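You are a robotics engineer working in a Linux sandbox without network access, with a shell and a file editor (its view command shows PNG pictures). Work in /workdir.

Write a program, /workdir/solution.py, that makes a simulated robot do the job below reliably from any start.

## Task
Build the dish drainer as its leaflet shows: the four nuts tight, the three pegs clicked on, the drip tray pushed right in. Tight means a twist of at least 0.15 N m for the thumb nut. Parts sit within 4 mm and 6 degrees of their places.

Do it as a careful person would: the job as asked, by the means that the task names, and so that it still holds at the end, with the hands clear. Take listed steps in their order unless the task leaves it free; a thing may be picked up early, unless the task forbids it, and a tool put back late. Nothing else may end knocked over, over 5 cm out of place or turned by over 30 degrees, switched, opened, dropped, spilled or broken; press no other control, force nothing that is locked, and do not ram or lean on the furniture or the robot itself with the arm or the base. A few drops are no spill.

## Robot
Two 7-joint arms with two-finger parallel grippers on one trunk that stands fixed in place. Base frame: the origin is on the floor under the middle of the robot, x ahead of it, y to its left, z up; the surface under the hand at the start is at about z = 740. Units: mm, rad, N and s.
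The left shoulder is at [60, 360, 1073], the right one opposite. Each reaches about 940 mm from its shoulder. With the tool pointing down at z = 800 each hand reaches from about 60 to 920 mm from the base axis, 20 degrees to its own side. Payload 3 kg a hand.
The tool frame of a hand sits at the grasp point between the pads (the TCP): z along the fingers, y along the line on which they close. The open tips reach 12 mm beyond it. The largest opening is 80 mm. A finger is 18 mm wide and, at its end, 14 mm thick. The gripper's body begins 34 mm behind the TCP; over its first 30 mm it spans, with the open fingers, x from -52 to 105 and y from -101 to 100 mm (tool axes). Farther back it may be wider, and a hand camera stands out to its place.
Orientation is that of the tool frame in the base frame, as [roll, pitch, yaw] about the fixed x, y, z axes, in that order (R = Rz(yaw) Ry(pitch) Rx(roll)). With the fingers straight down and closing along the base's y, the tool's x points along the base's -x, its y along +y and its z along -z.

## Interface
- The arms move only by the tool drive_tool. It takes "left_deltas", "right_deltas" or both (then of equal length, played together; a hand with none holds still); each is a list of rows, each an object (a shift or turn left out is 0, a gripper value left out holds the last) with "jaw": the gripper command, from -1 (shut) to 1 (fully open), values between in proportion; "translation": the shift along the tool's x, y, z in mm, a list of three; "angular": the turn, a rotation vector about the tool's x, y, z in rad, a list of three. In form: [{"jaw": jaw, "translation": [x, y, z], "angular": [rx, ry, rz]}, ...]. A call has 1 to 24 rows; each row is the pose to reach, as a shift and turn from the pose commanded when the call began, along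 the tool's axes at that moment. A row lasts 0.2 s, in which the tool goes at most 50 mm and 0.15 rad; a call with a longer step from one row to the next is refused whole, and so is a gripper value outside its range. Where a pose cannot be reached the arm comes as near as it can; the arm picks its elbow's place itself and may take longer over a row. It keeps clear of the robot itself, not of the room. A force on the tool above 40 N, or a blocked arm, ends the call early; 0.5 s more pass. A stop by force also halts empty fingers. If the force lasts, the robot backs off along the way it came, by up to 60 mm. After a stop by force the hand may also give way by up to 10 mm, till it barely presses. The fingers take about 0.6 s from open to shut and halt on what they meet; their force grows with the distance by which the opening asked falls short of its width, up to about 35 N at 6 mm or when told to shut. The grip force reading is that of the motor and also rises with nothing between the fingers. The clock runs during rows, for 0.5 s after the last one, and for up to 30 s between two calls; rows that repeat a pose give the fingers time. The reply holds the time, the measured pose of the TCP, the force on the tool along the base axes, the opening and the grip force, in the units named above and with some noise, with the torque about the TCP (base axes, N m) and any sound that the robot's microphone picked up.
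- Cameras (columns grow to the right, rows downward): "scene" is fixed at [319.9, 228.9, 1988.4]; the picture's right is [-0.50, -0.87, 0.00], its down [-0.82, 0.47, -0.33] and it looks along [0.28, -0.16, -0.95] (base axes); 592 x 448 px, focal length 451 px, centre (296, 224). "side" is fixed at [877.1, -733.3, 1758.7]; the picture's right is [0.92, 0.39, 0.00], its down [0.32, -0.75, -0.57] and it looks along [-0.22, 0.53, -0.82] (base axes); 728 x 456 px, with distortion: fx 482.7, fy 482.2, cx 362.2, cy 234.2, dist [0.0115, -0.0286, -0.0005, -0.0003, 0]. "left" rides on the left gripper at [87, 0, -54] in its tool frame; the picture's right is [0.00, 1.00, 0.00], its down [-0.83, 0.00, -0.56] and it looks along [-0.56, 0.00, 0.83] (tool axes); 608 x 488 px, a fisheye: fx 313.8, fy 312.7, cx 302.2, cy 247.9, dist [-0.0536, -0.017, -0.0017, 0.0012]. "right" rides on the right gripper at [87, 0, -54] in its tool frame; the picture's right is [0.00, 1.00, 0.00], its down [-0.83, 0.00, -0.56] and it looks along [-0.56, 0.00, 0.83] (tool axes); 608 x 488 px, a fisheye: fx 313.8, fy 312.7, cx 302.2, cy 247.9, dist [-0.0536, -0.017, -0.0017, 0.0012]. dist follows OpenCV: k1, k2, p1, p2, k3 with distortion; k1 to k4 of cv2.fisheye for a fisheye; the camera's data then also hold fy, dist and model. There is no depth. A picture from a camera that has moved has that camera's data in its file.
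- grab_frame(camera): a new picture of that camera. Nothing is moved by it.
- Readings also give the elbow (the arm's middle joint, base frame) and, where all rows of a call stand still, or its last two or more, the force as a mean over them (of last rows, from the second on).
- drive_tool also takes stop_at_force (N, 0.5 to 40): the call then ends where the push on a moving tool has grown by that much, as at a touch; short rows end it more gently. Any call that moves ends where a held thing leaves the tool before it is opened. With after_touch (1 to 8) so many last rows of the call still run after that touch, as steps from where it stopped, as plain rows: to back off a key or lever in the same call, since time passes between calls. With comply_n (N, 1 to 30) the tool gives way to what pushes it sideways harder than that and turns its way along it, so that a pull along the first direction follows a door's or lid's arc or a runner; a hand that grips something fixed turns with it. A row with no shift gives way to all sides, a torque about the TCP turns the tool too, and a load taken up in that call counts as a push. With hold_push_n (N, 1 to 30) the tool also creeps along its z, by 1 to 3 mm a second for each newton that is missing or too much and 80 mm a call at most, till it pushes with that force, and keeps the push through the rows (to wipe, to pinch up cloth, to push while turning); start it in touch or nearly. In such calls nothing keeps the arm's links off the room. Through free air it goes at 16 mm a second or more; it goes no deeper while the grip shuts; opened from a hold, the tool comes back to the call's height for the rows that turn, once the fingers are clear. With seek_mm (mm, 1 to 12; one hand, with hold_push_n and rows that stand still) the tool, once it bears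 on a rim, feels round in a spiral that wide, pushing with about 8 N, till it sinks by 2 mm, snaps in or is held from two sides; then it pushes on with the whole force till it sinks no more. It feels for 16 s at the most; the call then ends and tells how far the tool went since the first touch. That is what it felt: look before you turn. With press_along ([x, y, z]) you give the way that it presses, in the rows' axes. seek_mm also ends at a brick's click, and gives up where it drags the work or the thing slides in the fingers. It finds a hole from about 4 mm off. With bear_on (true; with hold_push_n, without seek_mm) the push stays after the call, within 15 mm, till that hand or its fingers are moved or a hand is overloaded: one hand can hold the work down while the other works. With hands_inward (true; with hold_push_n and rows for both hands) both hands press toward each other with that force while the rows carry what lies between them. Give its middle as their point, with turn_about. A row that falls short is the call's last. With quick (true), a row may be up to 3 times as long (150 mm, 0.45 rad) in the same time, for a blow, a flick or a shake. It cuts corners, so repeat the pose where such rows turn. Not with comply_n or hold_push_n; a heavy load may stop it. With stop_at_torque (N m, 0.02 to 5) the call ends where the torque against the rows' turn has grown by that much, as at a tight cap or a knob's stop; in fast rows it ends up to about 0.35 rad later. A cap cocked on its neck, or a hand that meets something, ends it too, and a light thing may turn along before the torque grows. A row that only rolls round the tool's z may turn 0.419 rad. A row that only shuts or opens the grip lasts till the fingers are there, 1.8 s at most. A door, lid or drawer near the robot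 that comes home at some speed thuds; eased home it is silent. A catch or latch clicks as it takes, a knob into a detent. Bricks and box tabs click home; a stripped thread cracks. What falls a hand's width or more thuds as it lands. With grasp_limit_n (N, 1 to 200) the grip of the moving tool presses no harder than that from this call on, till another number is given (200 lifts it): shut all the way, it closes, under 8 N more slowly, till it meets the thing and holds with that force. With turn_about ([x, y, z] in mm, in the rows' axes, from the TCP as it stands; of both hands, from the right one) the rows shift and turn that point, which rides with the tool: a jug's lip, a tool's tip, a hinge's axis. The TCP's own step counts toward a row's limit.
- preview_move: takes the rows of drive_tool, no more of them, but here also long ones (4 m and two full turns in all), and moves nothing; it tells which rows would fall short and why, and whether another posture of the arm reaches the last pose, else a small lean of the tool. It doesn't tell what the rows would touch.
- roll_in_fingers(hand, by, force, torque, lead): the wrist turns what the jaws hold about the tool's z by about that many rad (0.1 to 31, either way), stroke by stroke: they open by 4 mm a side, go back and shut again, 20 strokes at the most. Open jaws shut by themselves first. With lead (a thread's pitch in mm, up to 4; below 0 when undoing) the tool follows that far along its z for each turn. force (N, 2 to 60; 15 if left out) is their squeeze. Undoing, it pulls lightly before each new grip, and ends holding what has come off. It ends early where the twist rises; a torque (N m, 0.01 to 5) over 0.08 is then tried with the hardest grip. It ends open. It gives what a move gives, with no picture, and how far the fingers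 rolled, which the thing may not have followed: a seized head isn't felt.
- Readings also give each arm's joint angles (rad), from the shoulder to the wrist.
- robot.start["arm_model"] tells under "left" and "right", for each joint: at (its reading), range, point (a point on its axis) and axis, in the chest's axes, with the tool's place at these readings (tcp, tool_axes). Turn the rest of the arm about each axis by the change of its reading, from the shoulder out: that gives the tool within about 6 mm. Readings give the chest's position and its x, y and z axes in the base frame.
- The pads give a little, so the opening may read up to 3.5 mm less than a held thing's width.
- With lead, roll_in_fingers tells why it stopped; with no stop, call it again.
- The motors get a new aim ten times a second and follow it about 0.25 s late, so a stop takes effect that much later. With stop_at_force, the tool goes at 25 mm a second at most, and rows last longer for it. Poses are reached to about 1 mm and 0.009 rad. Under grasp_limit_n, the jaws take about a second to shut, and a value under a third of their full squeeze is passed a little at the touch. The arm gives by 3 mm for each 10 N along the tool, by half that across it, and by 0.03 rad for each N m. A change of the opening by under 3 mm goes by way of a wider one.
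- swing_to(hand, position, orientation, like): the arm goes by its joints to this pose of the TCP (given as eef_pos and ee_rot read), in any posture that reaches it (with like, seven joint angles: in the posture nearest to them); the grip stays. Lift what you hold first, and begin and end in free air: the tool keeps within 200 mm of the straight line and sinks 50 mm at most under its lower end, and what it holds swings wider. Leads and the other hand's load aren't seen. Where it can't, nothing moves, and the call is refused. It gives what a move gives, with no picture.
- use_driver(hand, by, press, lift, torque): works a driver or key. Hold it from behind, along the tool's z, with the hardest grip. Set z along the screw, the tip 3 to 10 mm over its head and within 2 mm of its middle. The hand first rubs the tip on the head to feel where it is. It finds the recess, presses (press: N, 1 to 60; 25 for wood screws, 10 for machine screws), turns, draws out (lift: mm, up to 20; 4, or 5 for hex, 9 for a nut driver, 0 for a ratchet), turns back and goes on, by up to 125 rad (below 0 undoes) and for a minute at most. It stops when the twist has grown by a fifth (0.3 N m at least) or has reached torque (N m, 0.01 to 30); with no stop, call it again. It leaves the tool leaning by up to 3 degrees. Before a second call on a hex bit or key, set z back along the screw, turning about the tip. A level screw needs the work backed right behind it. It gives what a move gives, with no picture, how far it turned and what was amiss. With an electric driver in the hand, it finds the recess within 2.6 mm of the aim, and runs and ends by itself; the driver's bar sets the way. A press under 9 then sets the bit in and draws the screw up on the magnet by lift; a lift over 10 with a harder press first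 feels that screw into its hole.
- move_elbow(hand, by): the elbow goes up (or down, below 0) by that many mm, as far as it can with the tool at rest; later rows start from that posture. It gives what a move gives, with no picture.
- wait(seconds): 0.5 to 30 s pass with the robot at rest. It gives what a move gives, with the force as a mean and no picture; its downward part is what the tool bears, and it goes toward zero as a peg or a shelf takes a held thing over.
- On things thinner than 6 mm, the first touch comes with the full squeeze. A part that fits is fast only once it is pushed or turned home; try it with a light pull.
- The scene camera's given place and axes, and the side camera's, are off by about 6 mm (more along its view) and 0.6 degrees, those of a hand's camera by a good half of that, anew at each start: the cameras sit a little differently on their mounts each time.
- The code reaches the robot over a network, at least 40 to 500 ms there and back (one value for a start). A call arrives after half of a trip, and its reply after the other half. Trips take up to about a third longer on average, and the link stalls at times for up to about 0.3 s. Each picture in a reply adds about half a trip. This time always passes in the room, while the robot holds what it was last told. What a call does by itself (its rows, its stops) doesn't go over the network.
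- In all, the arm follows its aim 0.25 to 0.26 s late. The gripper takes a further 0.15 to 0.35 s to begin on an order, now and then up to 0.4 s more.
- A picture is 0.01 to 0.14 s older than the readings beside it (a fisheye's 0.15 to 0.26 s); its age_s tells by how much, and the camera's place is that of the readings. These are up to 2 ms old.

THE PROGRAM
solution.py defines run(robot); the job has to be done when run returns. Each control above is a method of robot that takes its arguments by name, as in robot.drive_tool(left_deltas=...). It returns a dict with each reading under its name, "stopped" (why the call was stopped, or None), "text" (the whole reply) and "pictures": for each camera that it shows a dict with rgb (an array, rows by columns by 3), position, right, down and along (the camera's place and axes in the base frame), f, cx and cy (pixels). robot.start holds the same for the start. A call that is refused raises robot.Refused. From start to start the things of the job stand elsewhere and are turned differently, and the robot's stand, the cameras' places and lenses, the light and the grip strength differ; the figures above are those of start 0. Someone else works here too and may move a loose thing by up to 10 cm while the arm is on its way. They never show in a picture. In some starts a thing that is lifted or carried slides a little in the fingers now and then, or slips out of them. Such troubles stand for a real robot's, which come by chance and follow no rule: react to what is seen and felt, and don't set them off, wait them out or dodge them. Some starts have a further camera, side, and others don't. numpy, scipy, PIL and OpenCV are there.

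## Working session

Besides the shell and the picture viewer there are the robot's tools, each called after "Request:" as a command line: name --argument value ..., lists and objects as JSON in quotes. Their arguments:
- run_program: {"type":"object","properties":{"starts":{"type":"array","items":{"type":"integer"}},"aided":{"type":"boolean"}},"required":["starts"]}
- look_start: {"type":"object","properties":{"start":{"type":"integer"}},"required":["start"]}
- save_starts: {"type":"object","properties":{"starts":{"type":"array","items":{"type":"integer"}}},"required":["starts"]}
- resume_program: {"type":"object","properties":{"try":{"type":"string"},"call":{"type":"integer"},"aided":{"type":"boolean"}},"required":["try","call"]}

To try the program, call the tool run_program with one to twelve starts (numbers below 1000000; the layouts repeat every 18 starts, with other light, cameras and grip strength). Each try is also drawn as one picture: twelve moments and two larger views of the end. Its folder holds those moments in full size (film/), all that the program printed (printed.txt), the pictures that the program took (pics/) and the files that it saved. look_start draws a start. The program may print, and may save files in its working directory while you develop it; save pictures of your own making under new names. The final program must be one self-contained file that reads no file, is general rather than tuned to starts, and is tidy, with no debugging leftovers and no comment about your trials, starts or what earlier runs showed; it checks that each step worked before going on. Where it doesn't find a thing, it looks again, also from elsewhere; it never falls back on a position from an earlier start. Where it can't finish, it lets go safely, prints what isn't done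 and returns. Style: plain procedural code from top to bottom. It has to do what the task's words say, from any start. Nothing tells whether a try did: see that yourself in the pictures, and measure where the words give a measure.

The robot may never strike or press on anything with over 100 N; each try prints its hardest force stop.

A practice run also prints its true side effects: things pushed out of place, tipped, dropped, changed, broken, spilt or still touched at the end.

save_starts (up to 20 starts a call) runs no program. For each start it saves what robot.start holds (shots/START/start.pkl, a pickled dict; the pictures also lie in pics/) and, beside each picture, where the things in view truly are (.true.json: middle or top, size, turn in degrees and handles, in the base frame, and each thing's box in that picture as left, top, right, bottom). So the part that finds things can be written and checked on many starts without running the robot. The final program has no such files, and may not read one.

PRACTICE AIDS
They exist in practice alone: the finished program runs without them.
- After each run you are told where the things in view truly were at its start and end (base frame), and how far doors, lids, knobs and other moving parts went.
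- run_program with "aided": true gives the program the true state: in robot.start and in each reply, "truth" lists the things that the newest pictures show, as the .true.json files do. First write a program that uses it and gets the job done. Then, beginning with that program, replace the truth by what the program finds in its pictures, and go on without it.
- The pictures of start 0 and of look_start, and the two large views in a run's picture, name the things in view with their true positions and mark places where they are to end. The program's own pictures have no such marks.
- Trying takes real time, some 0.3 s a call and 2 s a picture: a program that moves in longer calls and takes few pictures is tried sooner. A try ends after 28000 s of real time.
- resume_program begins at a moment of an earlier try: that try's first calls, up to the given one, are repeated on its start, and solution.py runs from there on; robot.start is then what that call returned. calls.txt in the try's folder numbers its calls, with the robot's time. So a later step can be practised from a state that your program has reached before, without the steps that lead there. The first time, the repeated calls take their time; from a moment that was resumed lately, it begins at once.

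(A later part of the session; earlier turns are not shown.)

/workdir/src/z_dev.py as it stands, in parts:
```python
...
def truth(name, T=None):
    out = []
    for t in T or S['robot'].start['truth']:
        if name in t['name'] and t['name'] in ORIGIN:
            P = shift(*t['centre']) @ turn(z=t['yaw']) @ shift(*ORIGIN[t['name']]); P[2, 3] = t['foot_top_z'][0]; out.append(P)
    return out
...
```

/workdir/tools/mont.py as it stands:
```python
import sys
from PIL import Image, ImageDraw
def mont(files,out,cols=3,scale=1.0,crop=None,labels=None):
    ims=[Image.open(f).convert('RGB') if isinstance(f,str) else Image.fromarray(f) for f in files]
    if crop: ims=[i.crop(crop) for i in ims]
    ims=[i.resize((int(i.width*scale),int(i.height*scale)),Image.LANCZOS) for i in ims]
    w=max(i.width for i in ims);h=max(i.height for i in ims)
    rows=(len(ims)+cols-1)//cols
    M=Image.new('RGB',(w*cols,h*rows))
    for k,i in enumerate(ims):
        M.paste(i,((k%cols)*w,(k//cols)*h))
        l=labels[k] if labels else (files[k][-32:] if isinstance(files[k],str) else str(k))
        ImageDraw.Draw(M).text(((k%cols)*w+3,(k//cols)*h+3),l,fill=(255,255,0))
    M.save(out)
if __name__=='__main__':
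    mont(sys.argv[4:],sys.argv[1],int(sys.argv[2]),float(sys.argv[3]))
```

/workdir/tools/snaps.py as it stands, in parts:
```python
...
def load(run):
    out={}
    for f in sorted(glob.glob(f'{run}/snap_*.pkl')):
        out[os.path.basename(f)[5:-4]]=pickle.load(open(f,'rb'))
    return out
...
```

```bash
cd /workdir && cat tools/dev.py tools/snaps.py tools/shape.py tools/geo.py && cat /tmp/m.py && ls runs/020_start4 && python3 - <<'E'
import pickle
t=pickle.load(open('runs/020_start4/truth.pkl','rb'))
for x in t: print(x)
E
```

```text
import sys,pickle,types,time
sys.path.insert(0,'/workdir'); sys.path.insert(0,'/workdir/tools')
from solution import *
import solution
from snaps import load
from mont import mont
S.update(mount={L:np.zeros(6),R:np.zeros(6)},calibrated={L,R},clouds={},table=740.0,held={},things=[])
def pics_of(run,*names):
    D=load(run); out=[]
    for k,d in D.items():
        if not names or any(n in k for n in names):
            if 'mount' in d: S['mount']=dict(d['mount'])
            p=prepared(d['pic']['hand'],d['pic'],d['read']); p['name']=k; out.append(p)
    return out
def draw(pic,items,size=None,zoom=2,reach=2.5):
    im=cv2.resize((255*(pic['rgb']/255.)**0.75).astype(np.uint8),None,fx=zoom,fy=zoom,interpolation=cv2.INTER_CUBIC); allp=[]
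    for kind,T in items:
        m=matches(pic,kind,T,reach)
        for px,o,f in zip(m['pixel'],m['offset'],m['found']):
            c=(0,255,0) if f and abs(o)<1.3 else (255,0,0)
            x,y=np.round((px+.5)*zoom-.5).astype(int); im[max(y,0):y+1+(zoom>2),max(x,0):x+1+(zoom>2)]=c
        allp.append(m['pixel'])
    if size:
        P=np.vstack(allp); c=(P.min(0)+P.max(0))/2*zoom if len(P) else np.array([300,240])*zoom
        x=int(np.clip(c[0]-size/2,0,im.shape[1]-size)); y=int(np.clip(c[1]-size/2,0,im.shape[0]-size)); im=im[y:y+size,x:x+size]
    return np.ascontiguousarray(im[::-1,::-1])
import glob,sys,pickle,os
import numpy as np
sys.path.insert(0,os.path.dirname(__file__))
from mont import mont
def load(run):
    out={}
    for f in sorted(glob.glob(f'{run}/snap_*.pkl')):
        out[os.path.basename(f)[5:-4]]=pickle.load(open(f,'rb'))
    return out
if __name__=='__main__':
    D=load(sys.argv[1]); keys=[k for k in D if any(a in k for a in sys.argv[4:])] if len(sys.argv)>4 else list(D)
    g=lambda im:(255*(im/255.)**0.75).astype(np.uint8)
    mont([g(D[k]['pic']['rgb'][::-1,::-1] if D[k]['pic'].get('model')=='fisheye' else D[k]['pic']['rgb']) for k in keys],os.environ.get('O','view/a.png'),int(sys.argv[2]),float(sys.argv[3]),labels=keys)
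import sys; sys.path.insert(0,'tools')
from snaps import *
from geo import *
from scipy.optimize import least_squares
exec(open('src/fit.py').read())
np.set_printoptions(suppress=True,linewidth=200)
def TT(p):
    T=np.eye(4);T[:3,:3]=Rot.from_rotvec([p[4],p[5],0]).as_matrix()@Rz(p[3]);T[:3,3]=p[:3];return T
def valid(pic):
    m=np.zeros(pic['rgb'].shape[:2],np.uint8); cv2.circle(m,(int(pic['cx']),int(pic['cy'])),292,255,-1); m[405:]=0; m[330:,80:215]=0; m[330:,400:530]=0; m[:4]=0; return m
def dark(pic):
    g=pic['rgb'].astype(np.float32).max(2); return -cv2.GaussianBlur(g,(0,0),0.6)/np.percentile(g[100:380,150:450],80)
def fit(model,shape,free,pose,pfree,pics,corrs,cfree,feat=dark,reaches=(6,4,3,2,2),least=0.05,signed=True,draw=None,use=None):
    shape=dict(shape);pose=np.array(pose,float);corrs={k:np.array(v,float) for k,v in corrs.items()};bias=0.
    imgs=[feat(p) for p,_ in pics]
    for reach in reaches:
        obs=[]
        for (p,h),img in zip(pics,imgs):
            o,mask=outlines(model(**shape),TT(pose),p,corrs[h])
            ok=(sample(mask,o['uv']+2.0*o['n'])<30)&(sample(mask,o['uv']+3.5*o['n'])<30)&(sample(valid(p),o['uv'])>250)
            if use is not None: ok&=use(o['own'])
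            o={k:v[ok] for k,v in o.items()}
            off,ok=find_edges(img,o['uv'],o['n'],reach,least,signed)
            o['m']=o['uv']+off[:,None]*o['n'];obs.append({k:v[ok] for k,v in o.items()})
        def unpack(x):
            sh=dict(shape);sh.update(zip(free,x[:len(free)]));k=len(free);ps=pose.copy();ps[pfree]=x[k:k+len(pfree)];k+=len(pfree);cs=dict(corrs)
            for h in cfree: cs[h]=x[k:k+6];k+=6
            return sh,ps,cs,x[k]
        def res(x,split=False):
            sh,ps,cs,b=unpack(x);T=TT(ps);V=np.vstack(model(**sh))@T[:3,:3].T+T[:3,3]
            r=[((project(p,V[o['i']]*(1-o['t'][:,None])+V[o['j']]*o['t'][:,None],cs[h])-o['m'])*o['n']).sum(1)+b for (p,h),o in zip(pics,obs)]
            return r if split else np.concatenate(r+[0.3*(x[:len(free)]-x0[:len(free)])])
        x0=np.concatenate([[shape[k] for k in free],pose[pfree]]+[corrs[h] for h in cfree]+[[bias]])
        r=least_squares(res,x0,loss='cauchy',f_scale=reach/6,x_scale='jac',max_nfev=8)
        rr=res(r.x,True)
        shape,pose,corrs,bias=unpack(r.x)
    print({k:round(float(shape[k]),2) for k in free});print('pose',pose[:3].round(2),np.degrees(pose[3:]).round(2),'bias',round(bias,2));print({k:(v*[1,1,1,1e3,1e3,1e3]).round(2) for k,v in corrs.items()})
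    print([(len(a),round(float(np.median(np.abs(a))),2)) for a in rr if len(a)])
    if draw:
        ims=[]
        for (p,h) in pics:
            o,mask=outlines(model(**shape),TT(pose),p,corrs[h],1.0)
            im=cv2.resize((255*(p['rgb']/255.)**0.6).astype(np.uint8),None,fx=2,fy=2,interpolation=cv2.INTER_CUBIC)
            for u in o['uv'][sample(mask,o['uv']+1.5*o['n'])<128]:
                x,y=int(round(u[0]*2+.5)),int(round(u[1]*2+.5))
                if 0<=x<im.shape[1] and 0<=y<im.shape[0]: im[y,x]=(255,0,0)
            ims.append(im[::-1,::-1])
        fit.ims=ims
    return shape,pose,corrs
import numpy as np, cv2
from scipy.spatial.transform import Rotation as Rot
def Rz(a):
    c,s=np.cos(a),np.sin(a); return np.array([[c,-s,0],[s,c,0],[0,0,1.]])
def axes(pic):
    M=np.array([pic['right'],pic['down'],pic['along']],float)
    u,_,vt=np.linalg.svd(M); return u@vt
def cam(pic,corr=None):
    M=axes(pic); c=np.array(pic['position'],float)
    if corr is not None:
        c=c+M.T@corr[:3]; M=Rot.from_rotvec(corr[3:6]).as_matrix().T@M
    return c,M
def project(pic,P,corr=None):
    c,M=cam(pic,corr)
    q=(np.asarray(P,float)-c)@M.T
    f=pic['f'];fy=pic.get('fy',f)
    if pic.get('model')=='fisheye':
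        r=np.hypot(q[...,0],q[...,1])+1e-9; th=np.arctan2(r,q[...,2]); k=pic['dist']; t2=th*th
        td=th*(1+t2*(k[0]+t2*(k[1]+t2*(k[2]+t2*k[3]))))
        x=q[...,0]*td/r;y=q[...,1]*td/r
    else:
        x=q[...,0]/q[...,2];y=q[...,1]/q[...,2]
        if 'dist' in pic:
            k=pic['dist'];r2=x*x+y*y;g=1+r2*(k[0]+r2*(k[1]+r2*k[4]))
            x,y=x*g+2*k[2]*x*y+k[3]*(r2+2*x*x),y*g+k[2]*(r2+2*y*y)+2*k[3]*x*y
    return np.stack([x*f+pic['cx'],y*fy+pic['cy']],-1)
def rays(pic,uv,corr=None):
    c,M=cam(pic,corr); uv=np.asarray(uv,float)
    x=(uv[...,0]-pic['cx'])/pic['f'];y=(uv[...,1]-pic['cy'])/pic.get('fy',pic['f'])
    if pic.get('model')=='fisheye':
        td=np.hypot(x,y)+1e-9;th=td.copy();k=pic['dist']
        for _ in range(12):
            t2=th*th; th=td/(1+t2*(k[0]+t2*(k[1]+t2*(k[2]+t2*k[3]))))
        d=np.stack([x/td*np.sin(th),y/td*np.sin(th),np.cos(th)],-1)
    else:
        d=np.stack([x,y,np.ones_like(x)],-1); d/=np.linalg.norm(d,axis=-1,keepdims=True)
    return c,d@M
def plane_view(pic,o,ex,ey,ur,vr,res,corr=None,grid=10,gamma=0.6):
    u=np.arange(ur[0],ur[1],res);v=np.arange(vr[1],vr[0],-res)
    U,V=np.meshgrid(u,v)
    P=np.array(o,float)+U[...,None]*np.array(ex,float)+V[...,None]*np.array(ey,float)
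    uv=project(pic,P,corr).astype(np.float32)
    im=cv2.remap(pic['rgb'],uv[...,0],uv[...,1],cv2.INTER_CUBIC)
    im=(255*(im/255.)**gamma).astype(np.uint8).copy()
    if grid:
        for a in np.arange(np.ceil(ur[0]/grid)*grid,ur[1],grid):
            x=int(round((a-ur[0])/res)); cv2.line(im,(x,0),(x,6),(255,0,0),1); 
            if round(a/grid)%2==0: cv2.putText(im,'%d'%a,(x-10,26),0,0.36,(255,0,0),1)
            for b in np.arange(np.ceil(vr[0]/grid)*grid,vr[1],grid):
                y=int(round((vr[1]-b)/res)); im[max(y-1,0):y+1,max(x-1,0):x+1]=(255,0,0)
        for b in np.arange(np.ceil(vr[0]/grid)*grid,vr[1],grid):
            y=int(round((vr[1]-b)/res))
            if round(b/grid)%2==0: cv2.putText(im,'%d'%b,(2,y+4),0,0.36,(255,0,0),1)
    return im
SIDE={L:1,R:-1}
def run(robot):
    dev_init(robot)
    T={(t['name'],tuple(t['centre'])):t for t in robot.start['truth']}
    pickle.dump(robot.start['truth'],open('truth.pkl','wb'))
    S['things'] = [{'kind': KIND[n], 'pose': P} for n in KIND for P in truth(n)]
    S['floor']=950
    frame=of('frame')[0]
    for hand,other in ((R,L),(L,R)):
        s=SIDE[hand]
        travel(other,placed(pointing(0),[400,-s*440,1030]))
        S['tag']='survey_'+hand
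        for x,y,yaw,pitch in ((400,420,0,-15),(680,450,-60,-10),(580,130,75,-12),(380,100,-10,0)):
            P=pointing(s*yaw,pitch); P=placed(P,np.array([x,s*y,1080])-apply(P,CAMERA))
            travel(hand,P); picture(hand)
        S['tag']='calib_'+hand; pics=[]
        for pitch in (25,0,-25):
            pics.append(view(hand,apply(frame['pose'],[20,0,40]),270,pics,frame,pitch))
    travel(L,placed(pointing(0),[400,440,1030])); S['floor']=0
    odd=[t for t in robot.start['truth'] if t['tilt']>3 and t['name'] in KIND]
    far=max([t for t in robot.start['truth'] if t['name'] in ('square post','drainer cutlery cup')],key=lambda t:t['centre'][0])
    near=min([t for t in robot.start['truth'] if t['name']=='thumb nut'],key=lambda t:t['centre'][0])
    for k,t in enumerate(odd+[u for u in (far,near) if u not in odd]):
        thing=min(S['things'],key=lambda a:np.linalg.norm(spot(a['pose'])[:2]-t['centre'][:2])); pics=[]
        S['tag']='close%d_%s'%(k,thing['kind']); print(S['tag'],t['centre'],t['tilt'])
        for n in range(3 if t in odd else 2):
            pics.append(view(R,np.array(t['centre'])+[0,0,40*(thing['kind']=='post')],{'nut':140,'peg':160,'cup':200,'post':190}[thing['kind']],pics,thing))
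calls.txt
film
film.png
pics
printed.txt
snap_001_survey_right.pkl
snap_002_survey_right.pkl
snap_003_survey_right.pkl
snap_004_survey_right.pkl
snap_005_calib_right.pkl
snap_006_calib_right.pkl
snap_007_calib_right.pkl
snap_008_survey_left.pkl
snap_009_survey_left.pkl
snap_010_survey_left.pkl
snap_011_survey_left.pkl
snap_012_calib_left.pkl
snap_013_calib_left.pkl
snap_014_calib_left.pkl
snap_015_close0_nut.pkl
snap_016_close0_nut.pkl
snap_017_close0_nut.pkl
snap_018_close1_cup.pkl
snap_019_close1_cup.pkl
snap_020_close2_nut.pkl
snap_021_close2_nut.pkl
solution.py
truth.pkl
{'name': 'drainer frame', 'centre': [600.0, -6.0, 776.0], 'size': [362.0, 195.0, 72.0], 'yaw': -29.0, 'tilt': 0, 'foot_top_z': [740.0, 812.0]}
{'name': 'drainer drip tray', 'centre': [411.0, 355.0, 760.0], 'size': [242.0, 202.0, 24.0], 'yaw': 79.0, 'tilt': 0, 'foot_top_z': [748.0, 772.0]}
{'name': 'square post', 'centre': [689.0, -295.0, 831.0], 'size': [12.0, 12.0, 167.0], 'yaw': -90.0, 'tilt': 0, 'foot_top_z': [748.0, 915.0]}
{'name': 'square post', 'centre': [689.0, -385.0, 831.0], 'size': [12.0, 12.0, 167.0], 'yaw': -90.0, 'tilt': 0, 'foot_top_z': [748.0, 915.0]}
{'name': 'square post', 'centre': [769.0, -295.0, 831.0], 'size': [12.0, 12.0, 167.0], 'yaw': -90.0, 'tilt': 0, 'foot_top_z': [748.0, 915.0]}
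{'name': 'square post', 'centre': [769.0, -385.0, 831.0], 'size': [12.0, 12.0, 167.0], 'yaw': -90.0, 'tilt': 0, 'foot_top_z': [748.0, 915.0]}
{'name': 'upper basket', 'centre': [690.0, 375.0, 774.0], 'size': [303.0, 210.0, 53.0], 'yaw': -92.0, 'tilt': 0, 'foot_top_z': [748.0, 801.0]}
{'name': 'drainer cutlery cup', 'centre': [889.0, -438.0, 790.0], 'size': [57.0, 85.0, 100.0], 'yaw': 136.0, 'tilt': 0, 'foot_top_z': [740.0, 840.0]}
{'name': 'thumb nut', 'centre': [344.0, -201.0, 749.0], 'size': [26.0, 26.0, 19.0], 'yaw': 85.0, 'tilt': 0, 'foot_top_z': [740.0, 759.0]}
{'name': 'thumb nut', 'centre': [353.0, -311.0, 755.0], 'size': [26.0, 26.0, 19.0], 'yaw': 36.0, 'tilt': 35, 'foot_top_z': [737.0, 773.0]}
{'name': 'thumb nut', 'centre': [374.0, -539.0, 749.0], 'size': [26.0, 26.0, 19.0], 'yaw': -11.0, 'tilt': 0, 'foot_top_z': [740.0, 759.0]}
{'name': 'thumb nut', 'centre': [428.0, -490.0, 757.0], 'size': [26.0, 26.0, 19.0], 'yaw': -101.0, 'tilt': 0, 'foot_top_z': [748.0, 767.0]}
{'name': 'glass peg', 'centre': [545.0, -293.0, 779.0], 'size': [22.0, 22.0, 62.0], 'yaw': 3.0, 'tilt': 0, 'foot_top_z': [748.0, 810.0]}
{'name': 'glass peg', 'centre': [489.0, -360.0, 779.0], 'size': [22.0, 22.0, 62.0], 'yaw': -90.0, 'tilt': 0, 'foot_top_z': [748.0, 810.0]}
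{'name': 'glass peg', 'centre': [460.0, -401.0, 779.0], 'size': [22.0, 22.0, 62.0], 'yaw': 155.0, 'tilt': 0, 'foot_top_z': [748.0, 810.0]}
{'name': 'parts board', 'centre': [570.0, 378.0, 744.0], 'size': [350.0, 460.0, 8.0], 'yaw': -92.0, 'tilt': 0, 'foot_top_z': [740.0, 748.0]}
```

```bash
cd /workdir && O=view/a.png python3 tools/snaps.py runs/020_start4 4 0.8 survey
```

```text
(no output)
```

View /workdir/view/a.png

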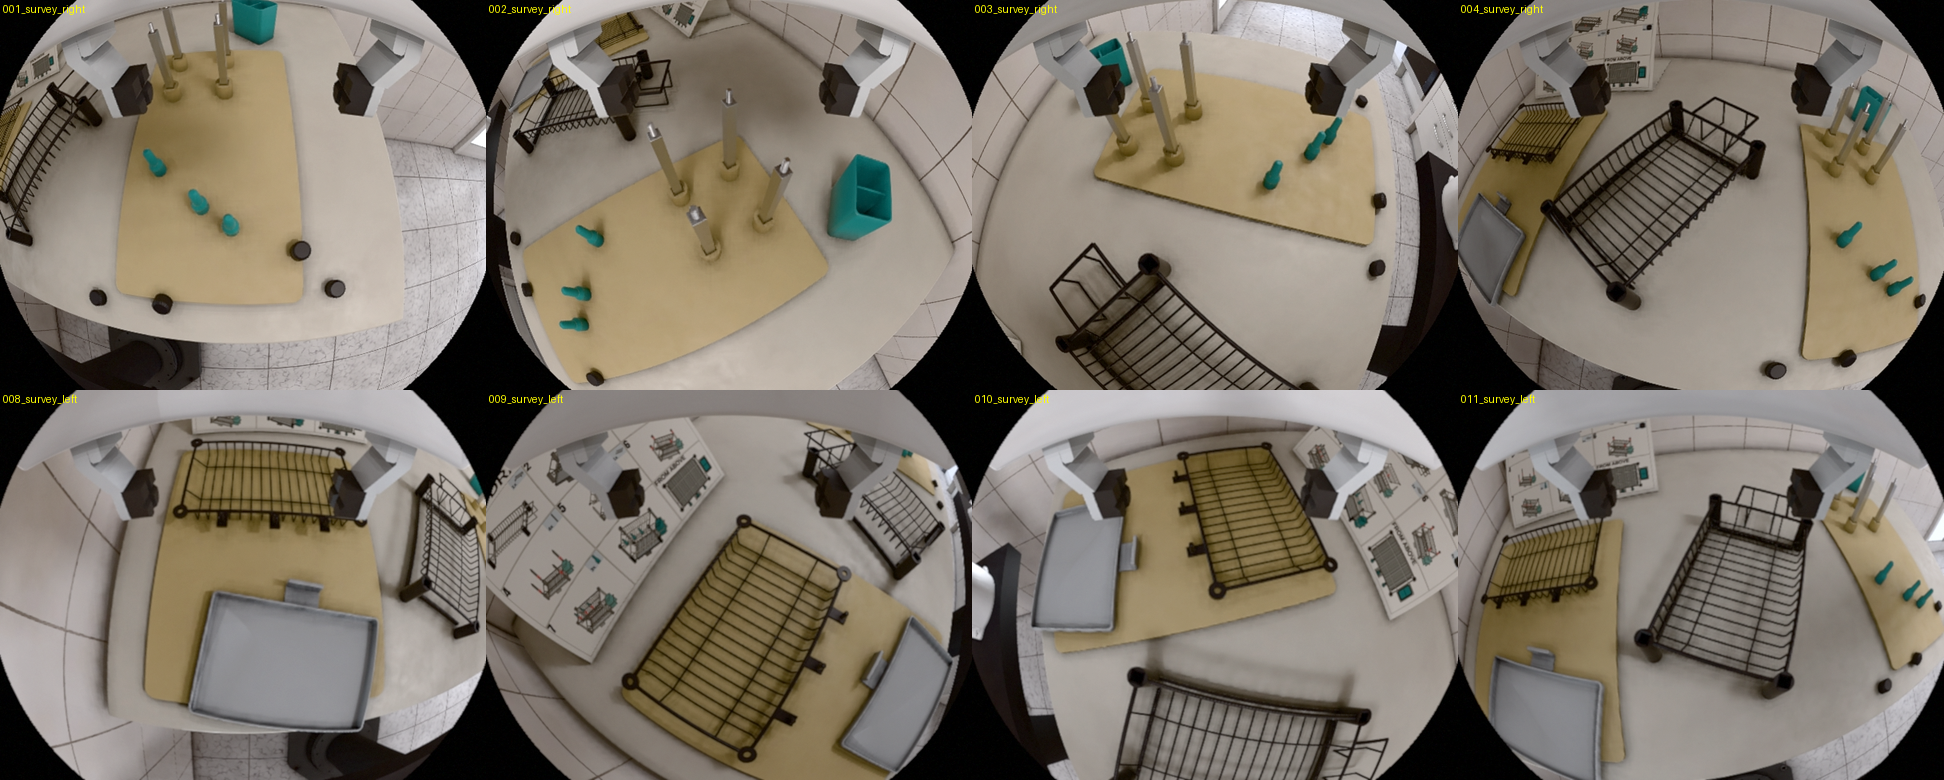

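View /workdir/view/lay0.png

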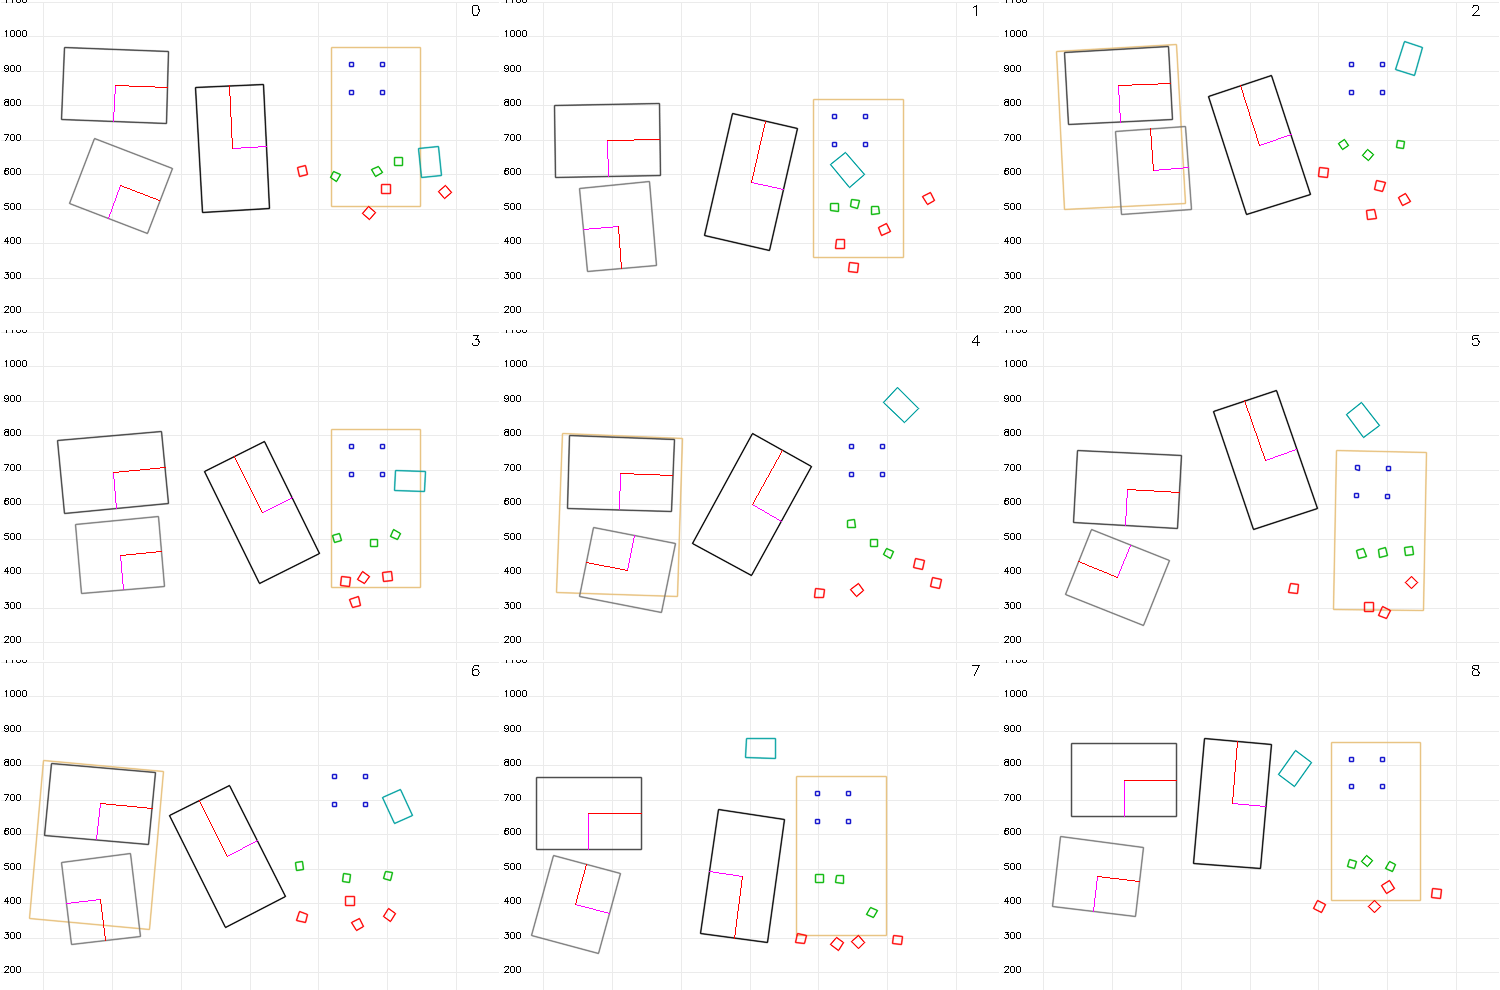

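View /workdir/view/lay1.png

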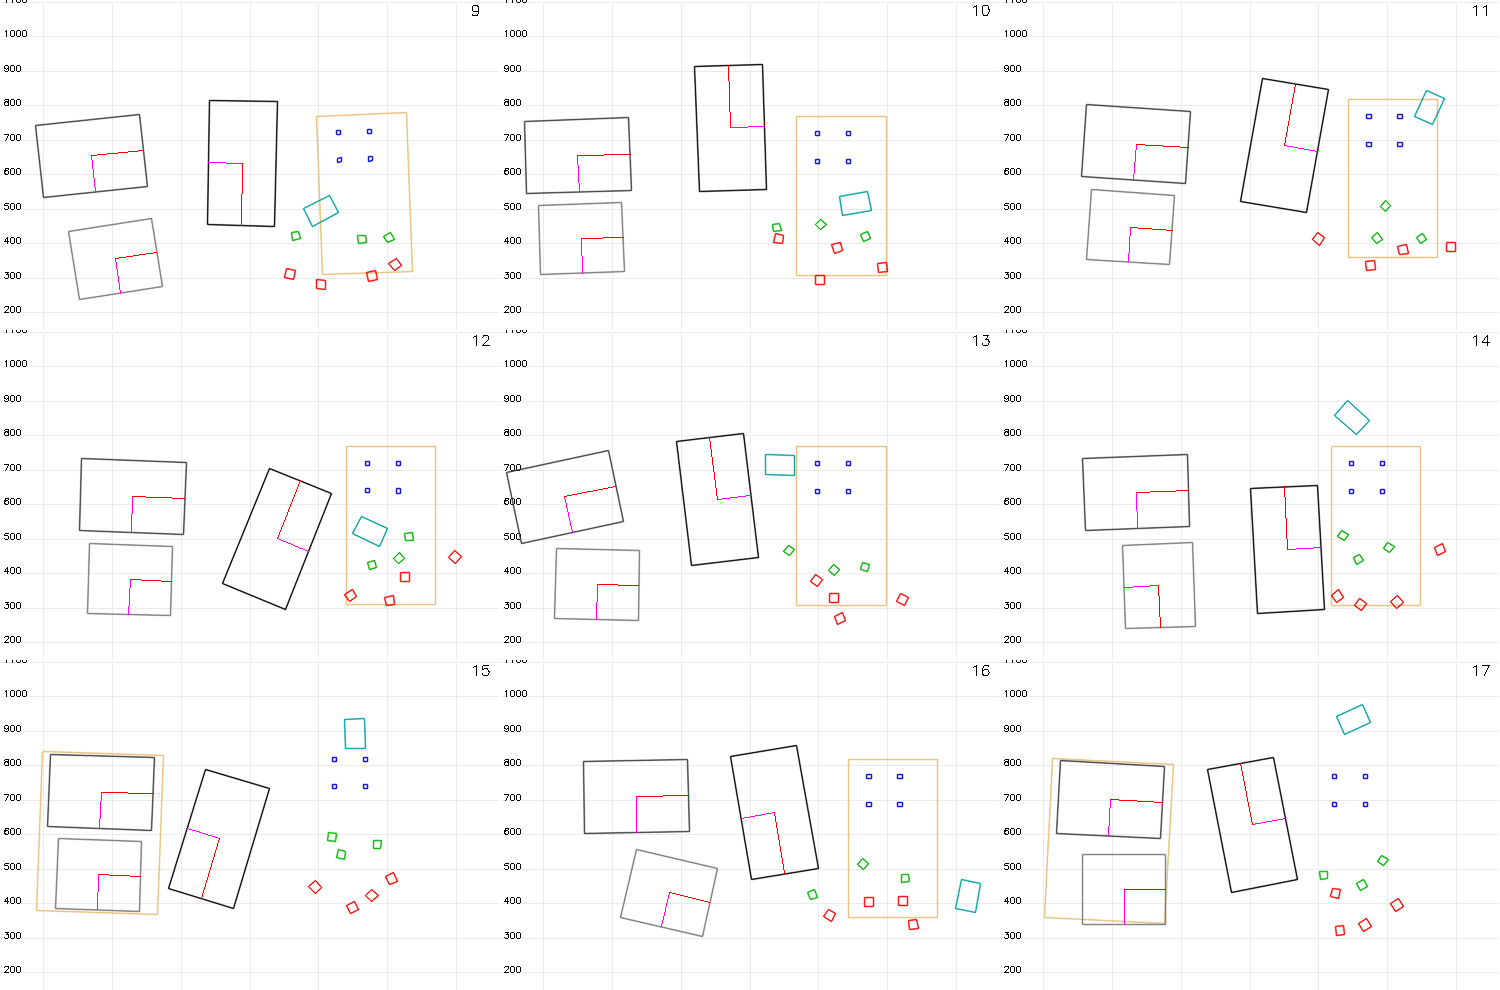

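```bash
cd /workdir && python3 - <<'E'
import sys; sys.path.insert(0,'tools')
from snaps import *
import cv2
ims=[];labs=[]
for s in (4,5,7,9,10,0,15):
    D=load(f'runs/020_start{s}')
    for k,d in D.items():
        if 'close0' in k or (s==10 and 'close1' in k):
            im=d['pic']['rgb'][::-1,::-1]; h,w=im.shape[:2]
            r=130 if 'cup' in k else 90 if 'peg' in k else 55
            im=cv2.resize(im[h//2-r:h//2+r,w//2-r:w//2+r],(300,300),interpolation=cv2.INTER_CUBIC)
            ims.append((255*(im/255.)**0.6).astype(np.uint8)); labs.append(f'{s} {k}')
mont(ims,'view/a.png',6,1,labels=labs)
E
grep -h close runs/020_start{4,5,7,9,10,0,15}/printed.txt
```

```text
close0_nut [353.0, -311.0, 755.0] 35
close1_cup [889.0, -438.0, 790.0] 0
close2_nut [344.0, -201.0, 749.0] 0
close0_nut [287.0, -390.0, 754.0] 27
close1_cup [846.0, -327.0, 790.0] 0
close0_nut [299.0, -148.0, 754.0] 25
close1_cup [851.0, -31.0, 790.0] 0
close2_nut [284.0, -253.0, 749.0] 0
close0_nut [307.0, -353.0, 754.0] 27
close1_post [726.0, -347.0, 831.0] 0
close2_nut [282.0, -205.0, 749.0] 0
close0_nut [294.0, -202.0, 753.0] 90
close1_peg [447.0, -78.0, 750.0] 97
close2_post [719.0, -195.0, 831.0] 0
close0_cup [637.0, -522.0, 794.0] 11
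close1_post [919.0, -295.0, 831.0] 0
close2_nut [489.0, -345.0, 749.0] 0
close0_cup [893.0, -305.0, 795.0] 8
close1_nut [389.0, -297.0, 749.0] 0
```

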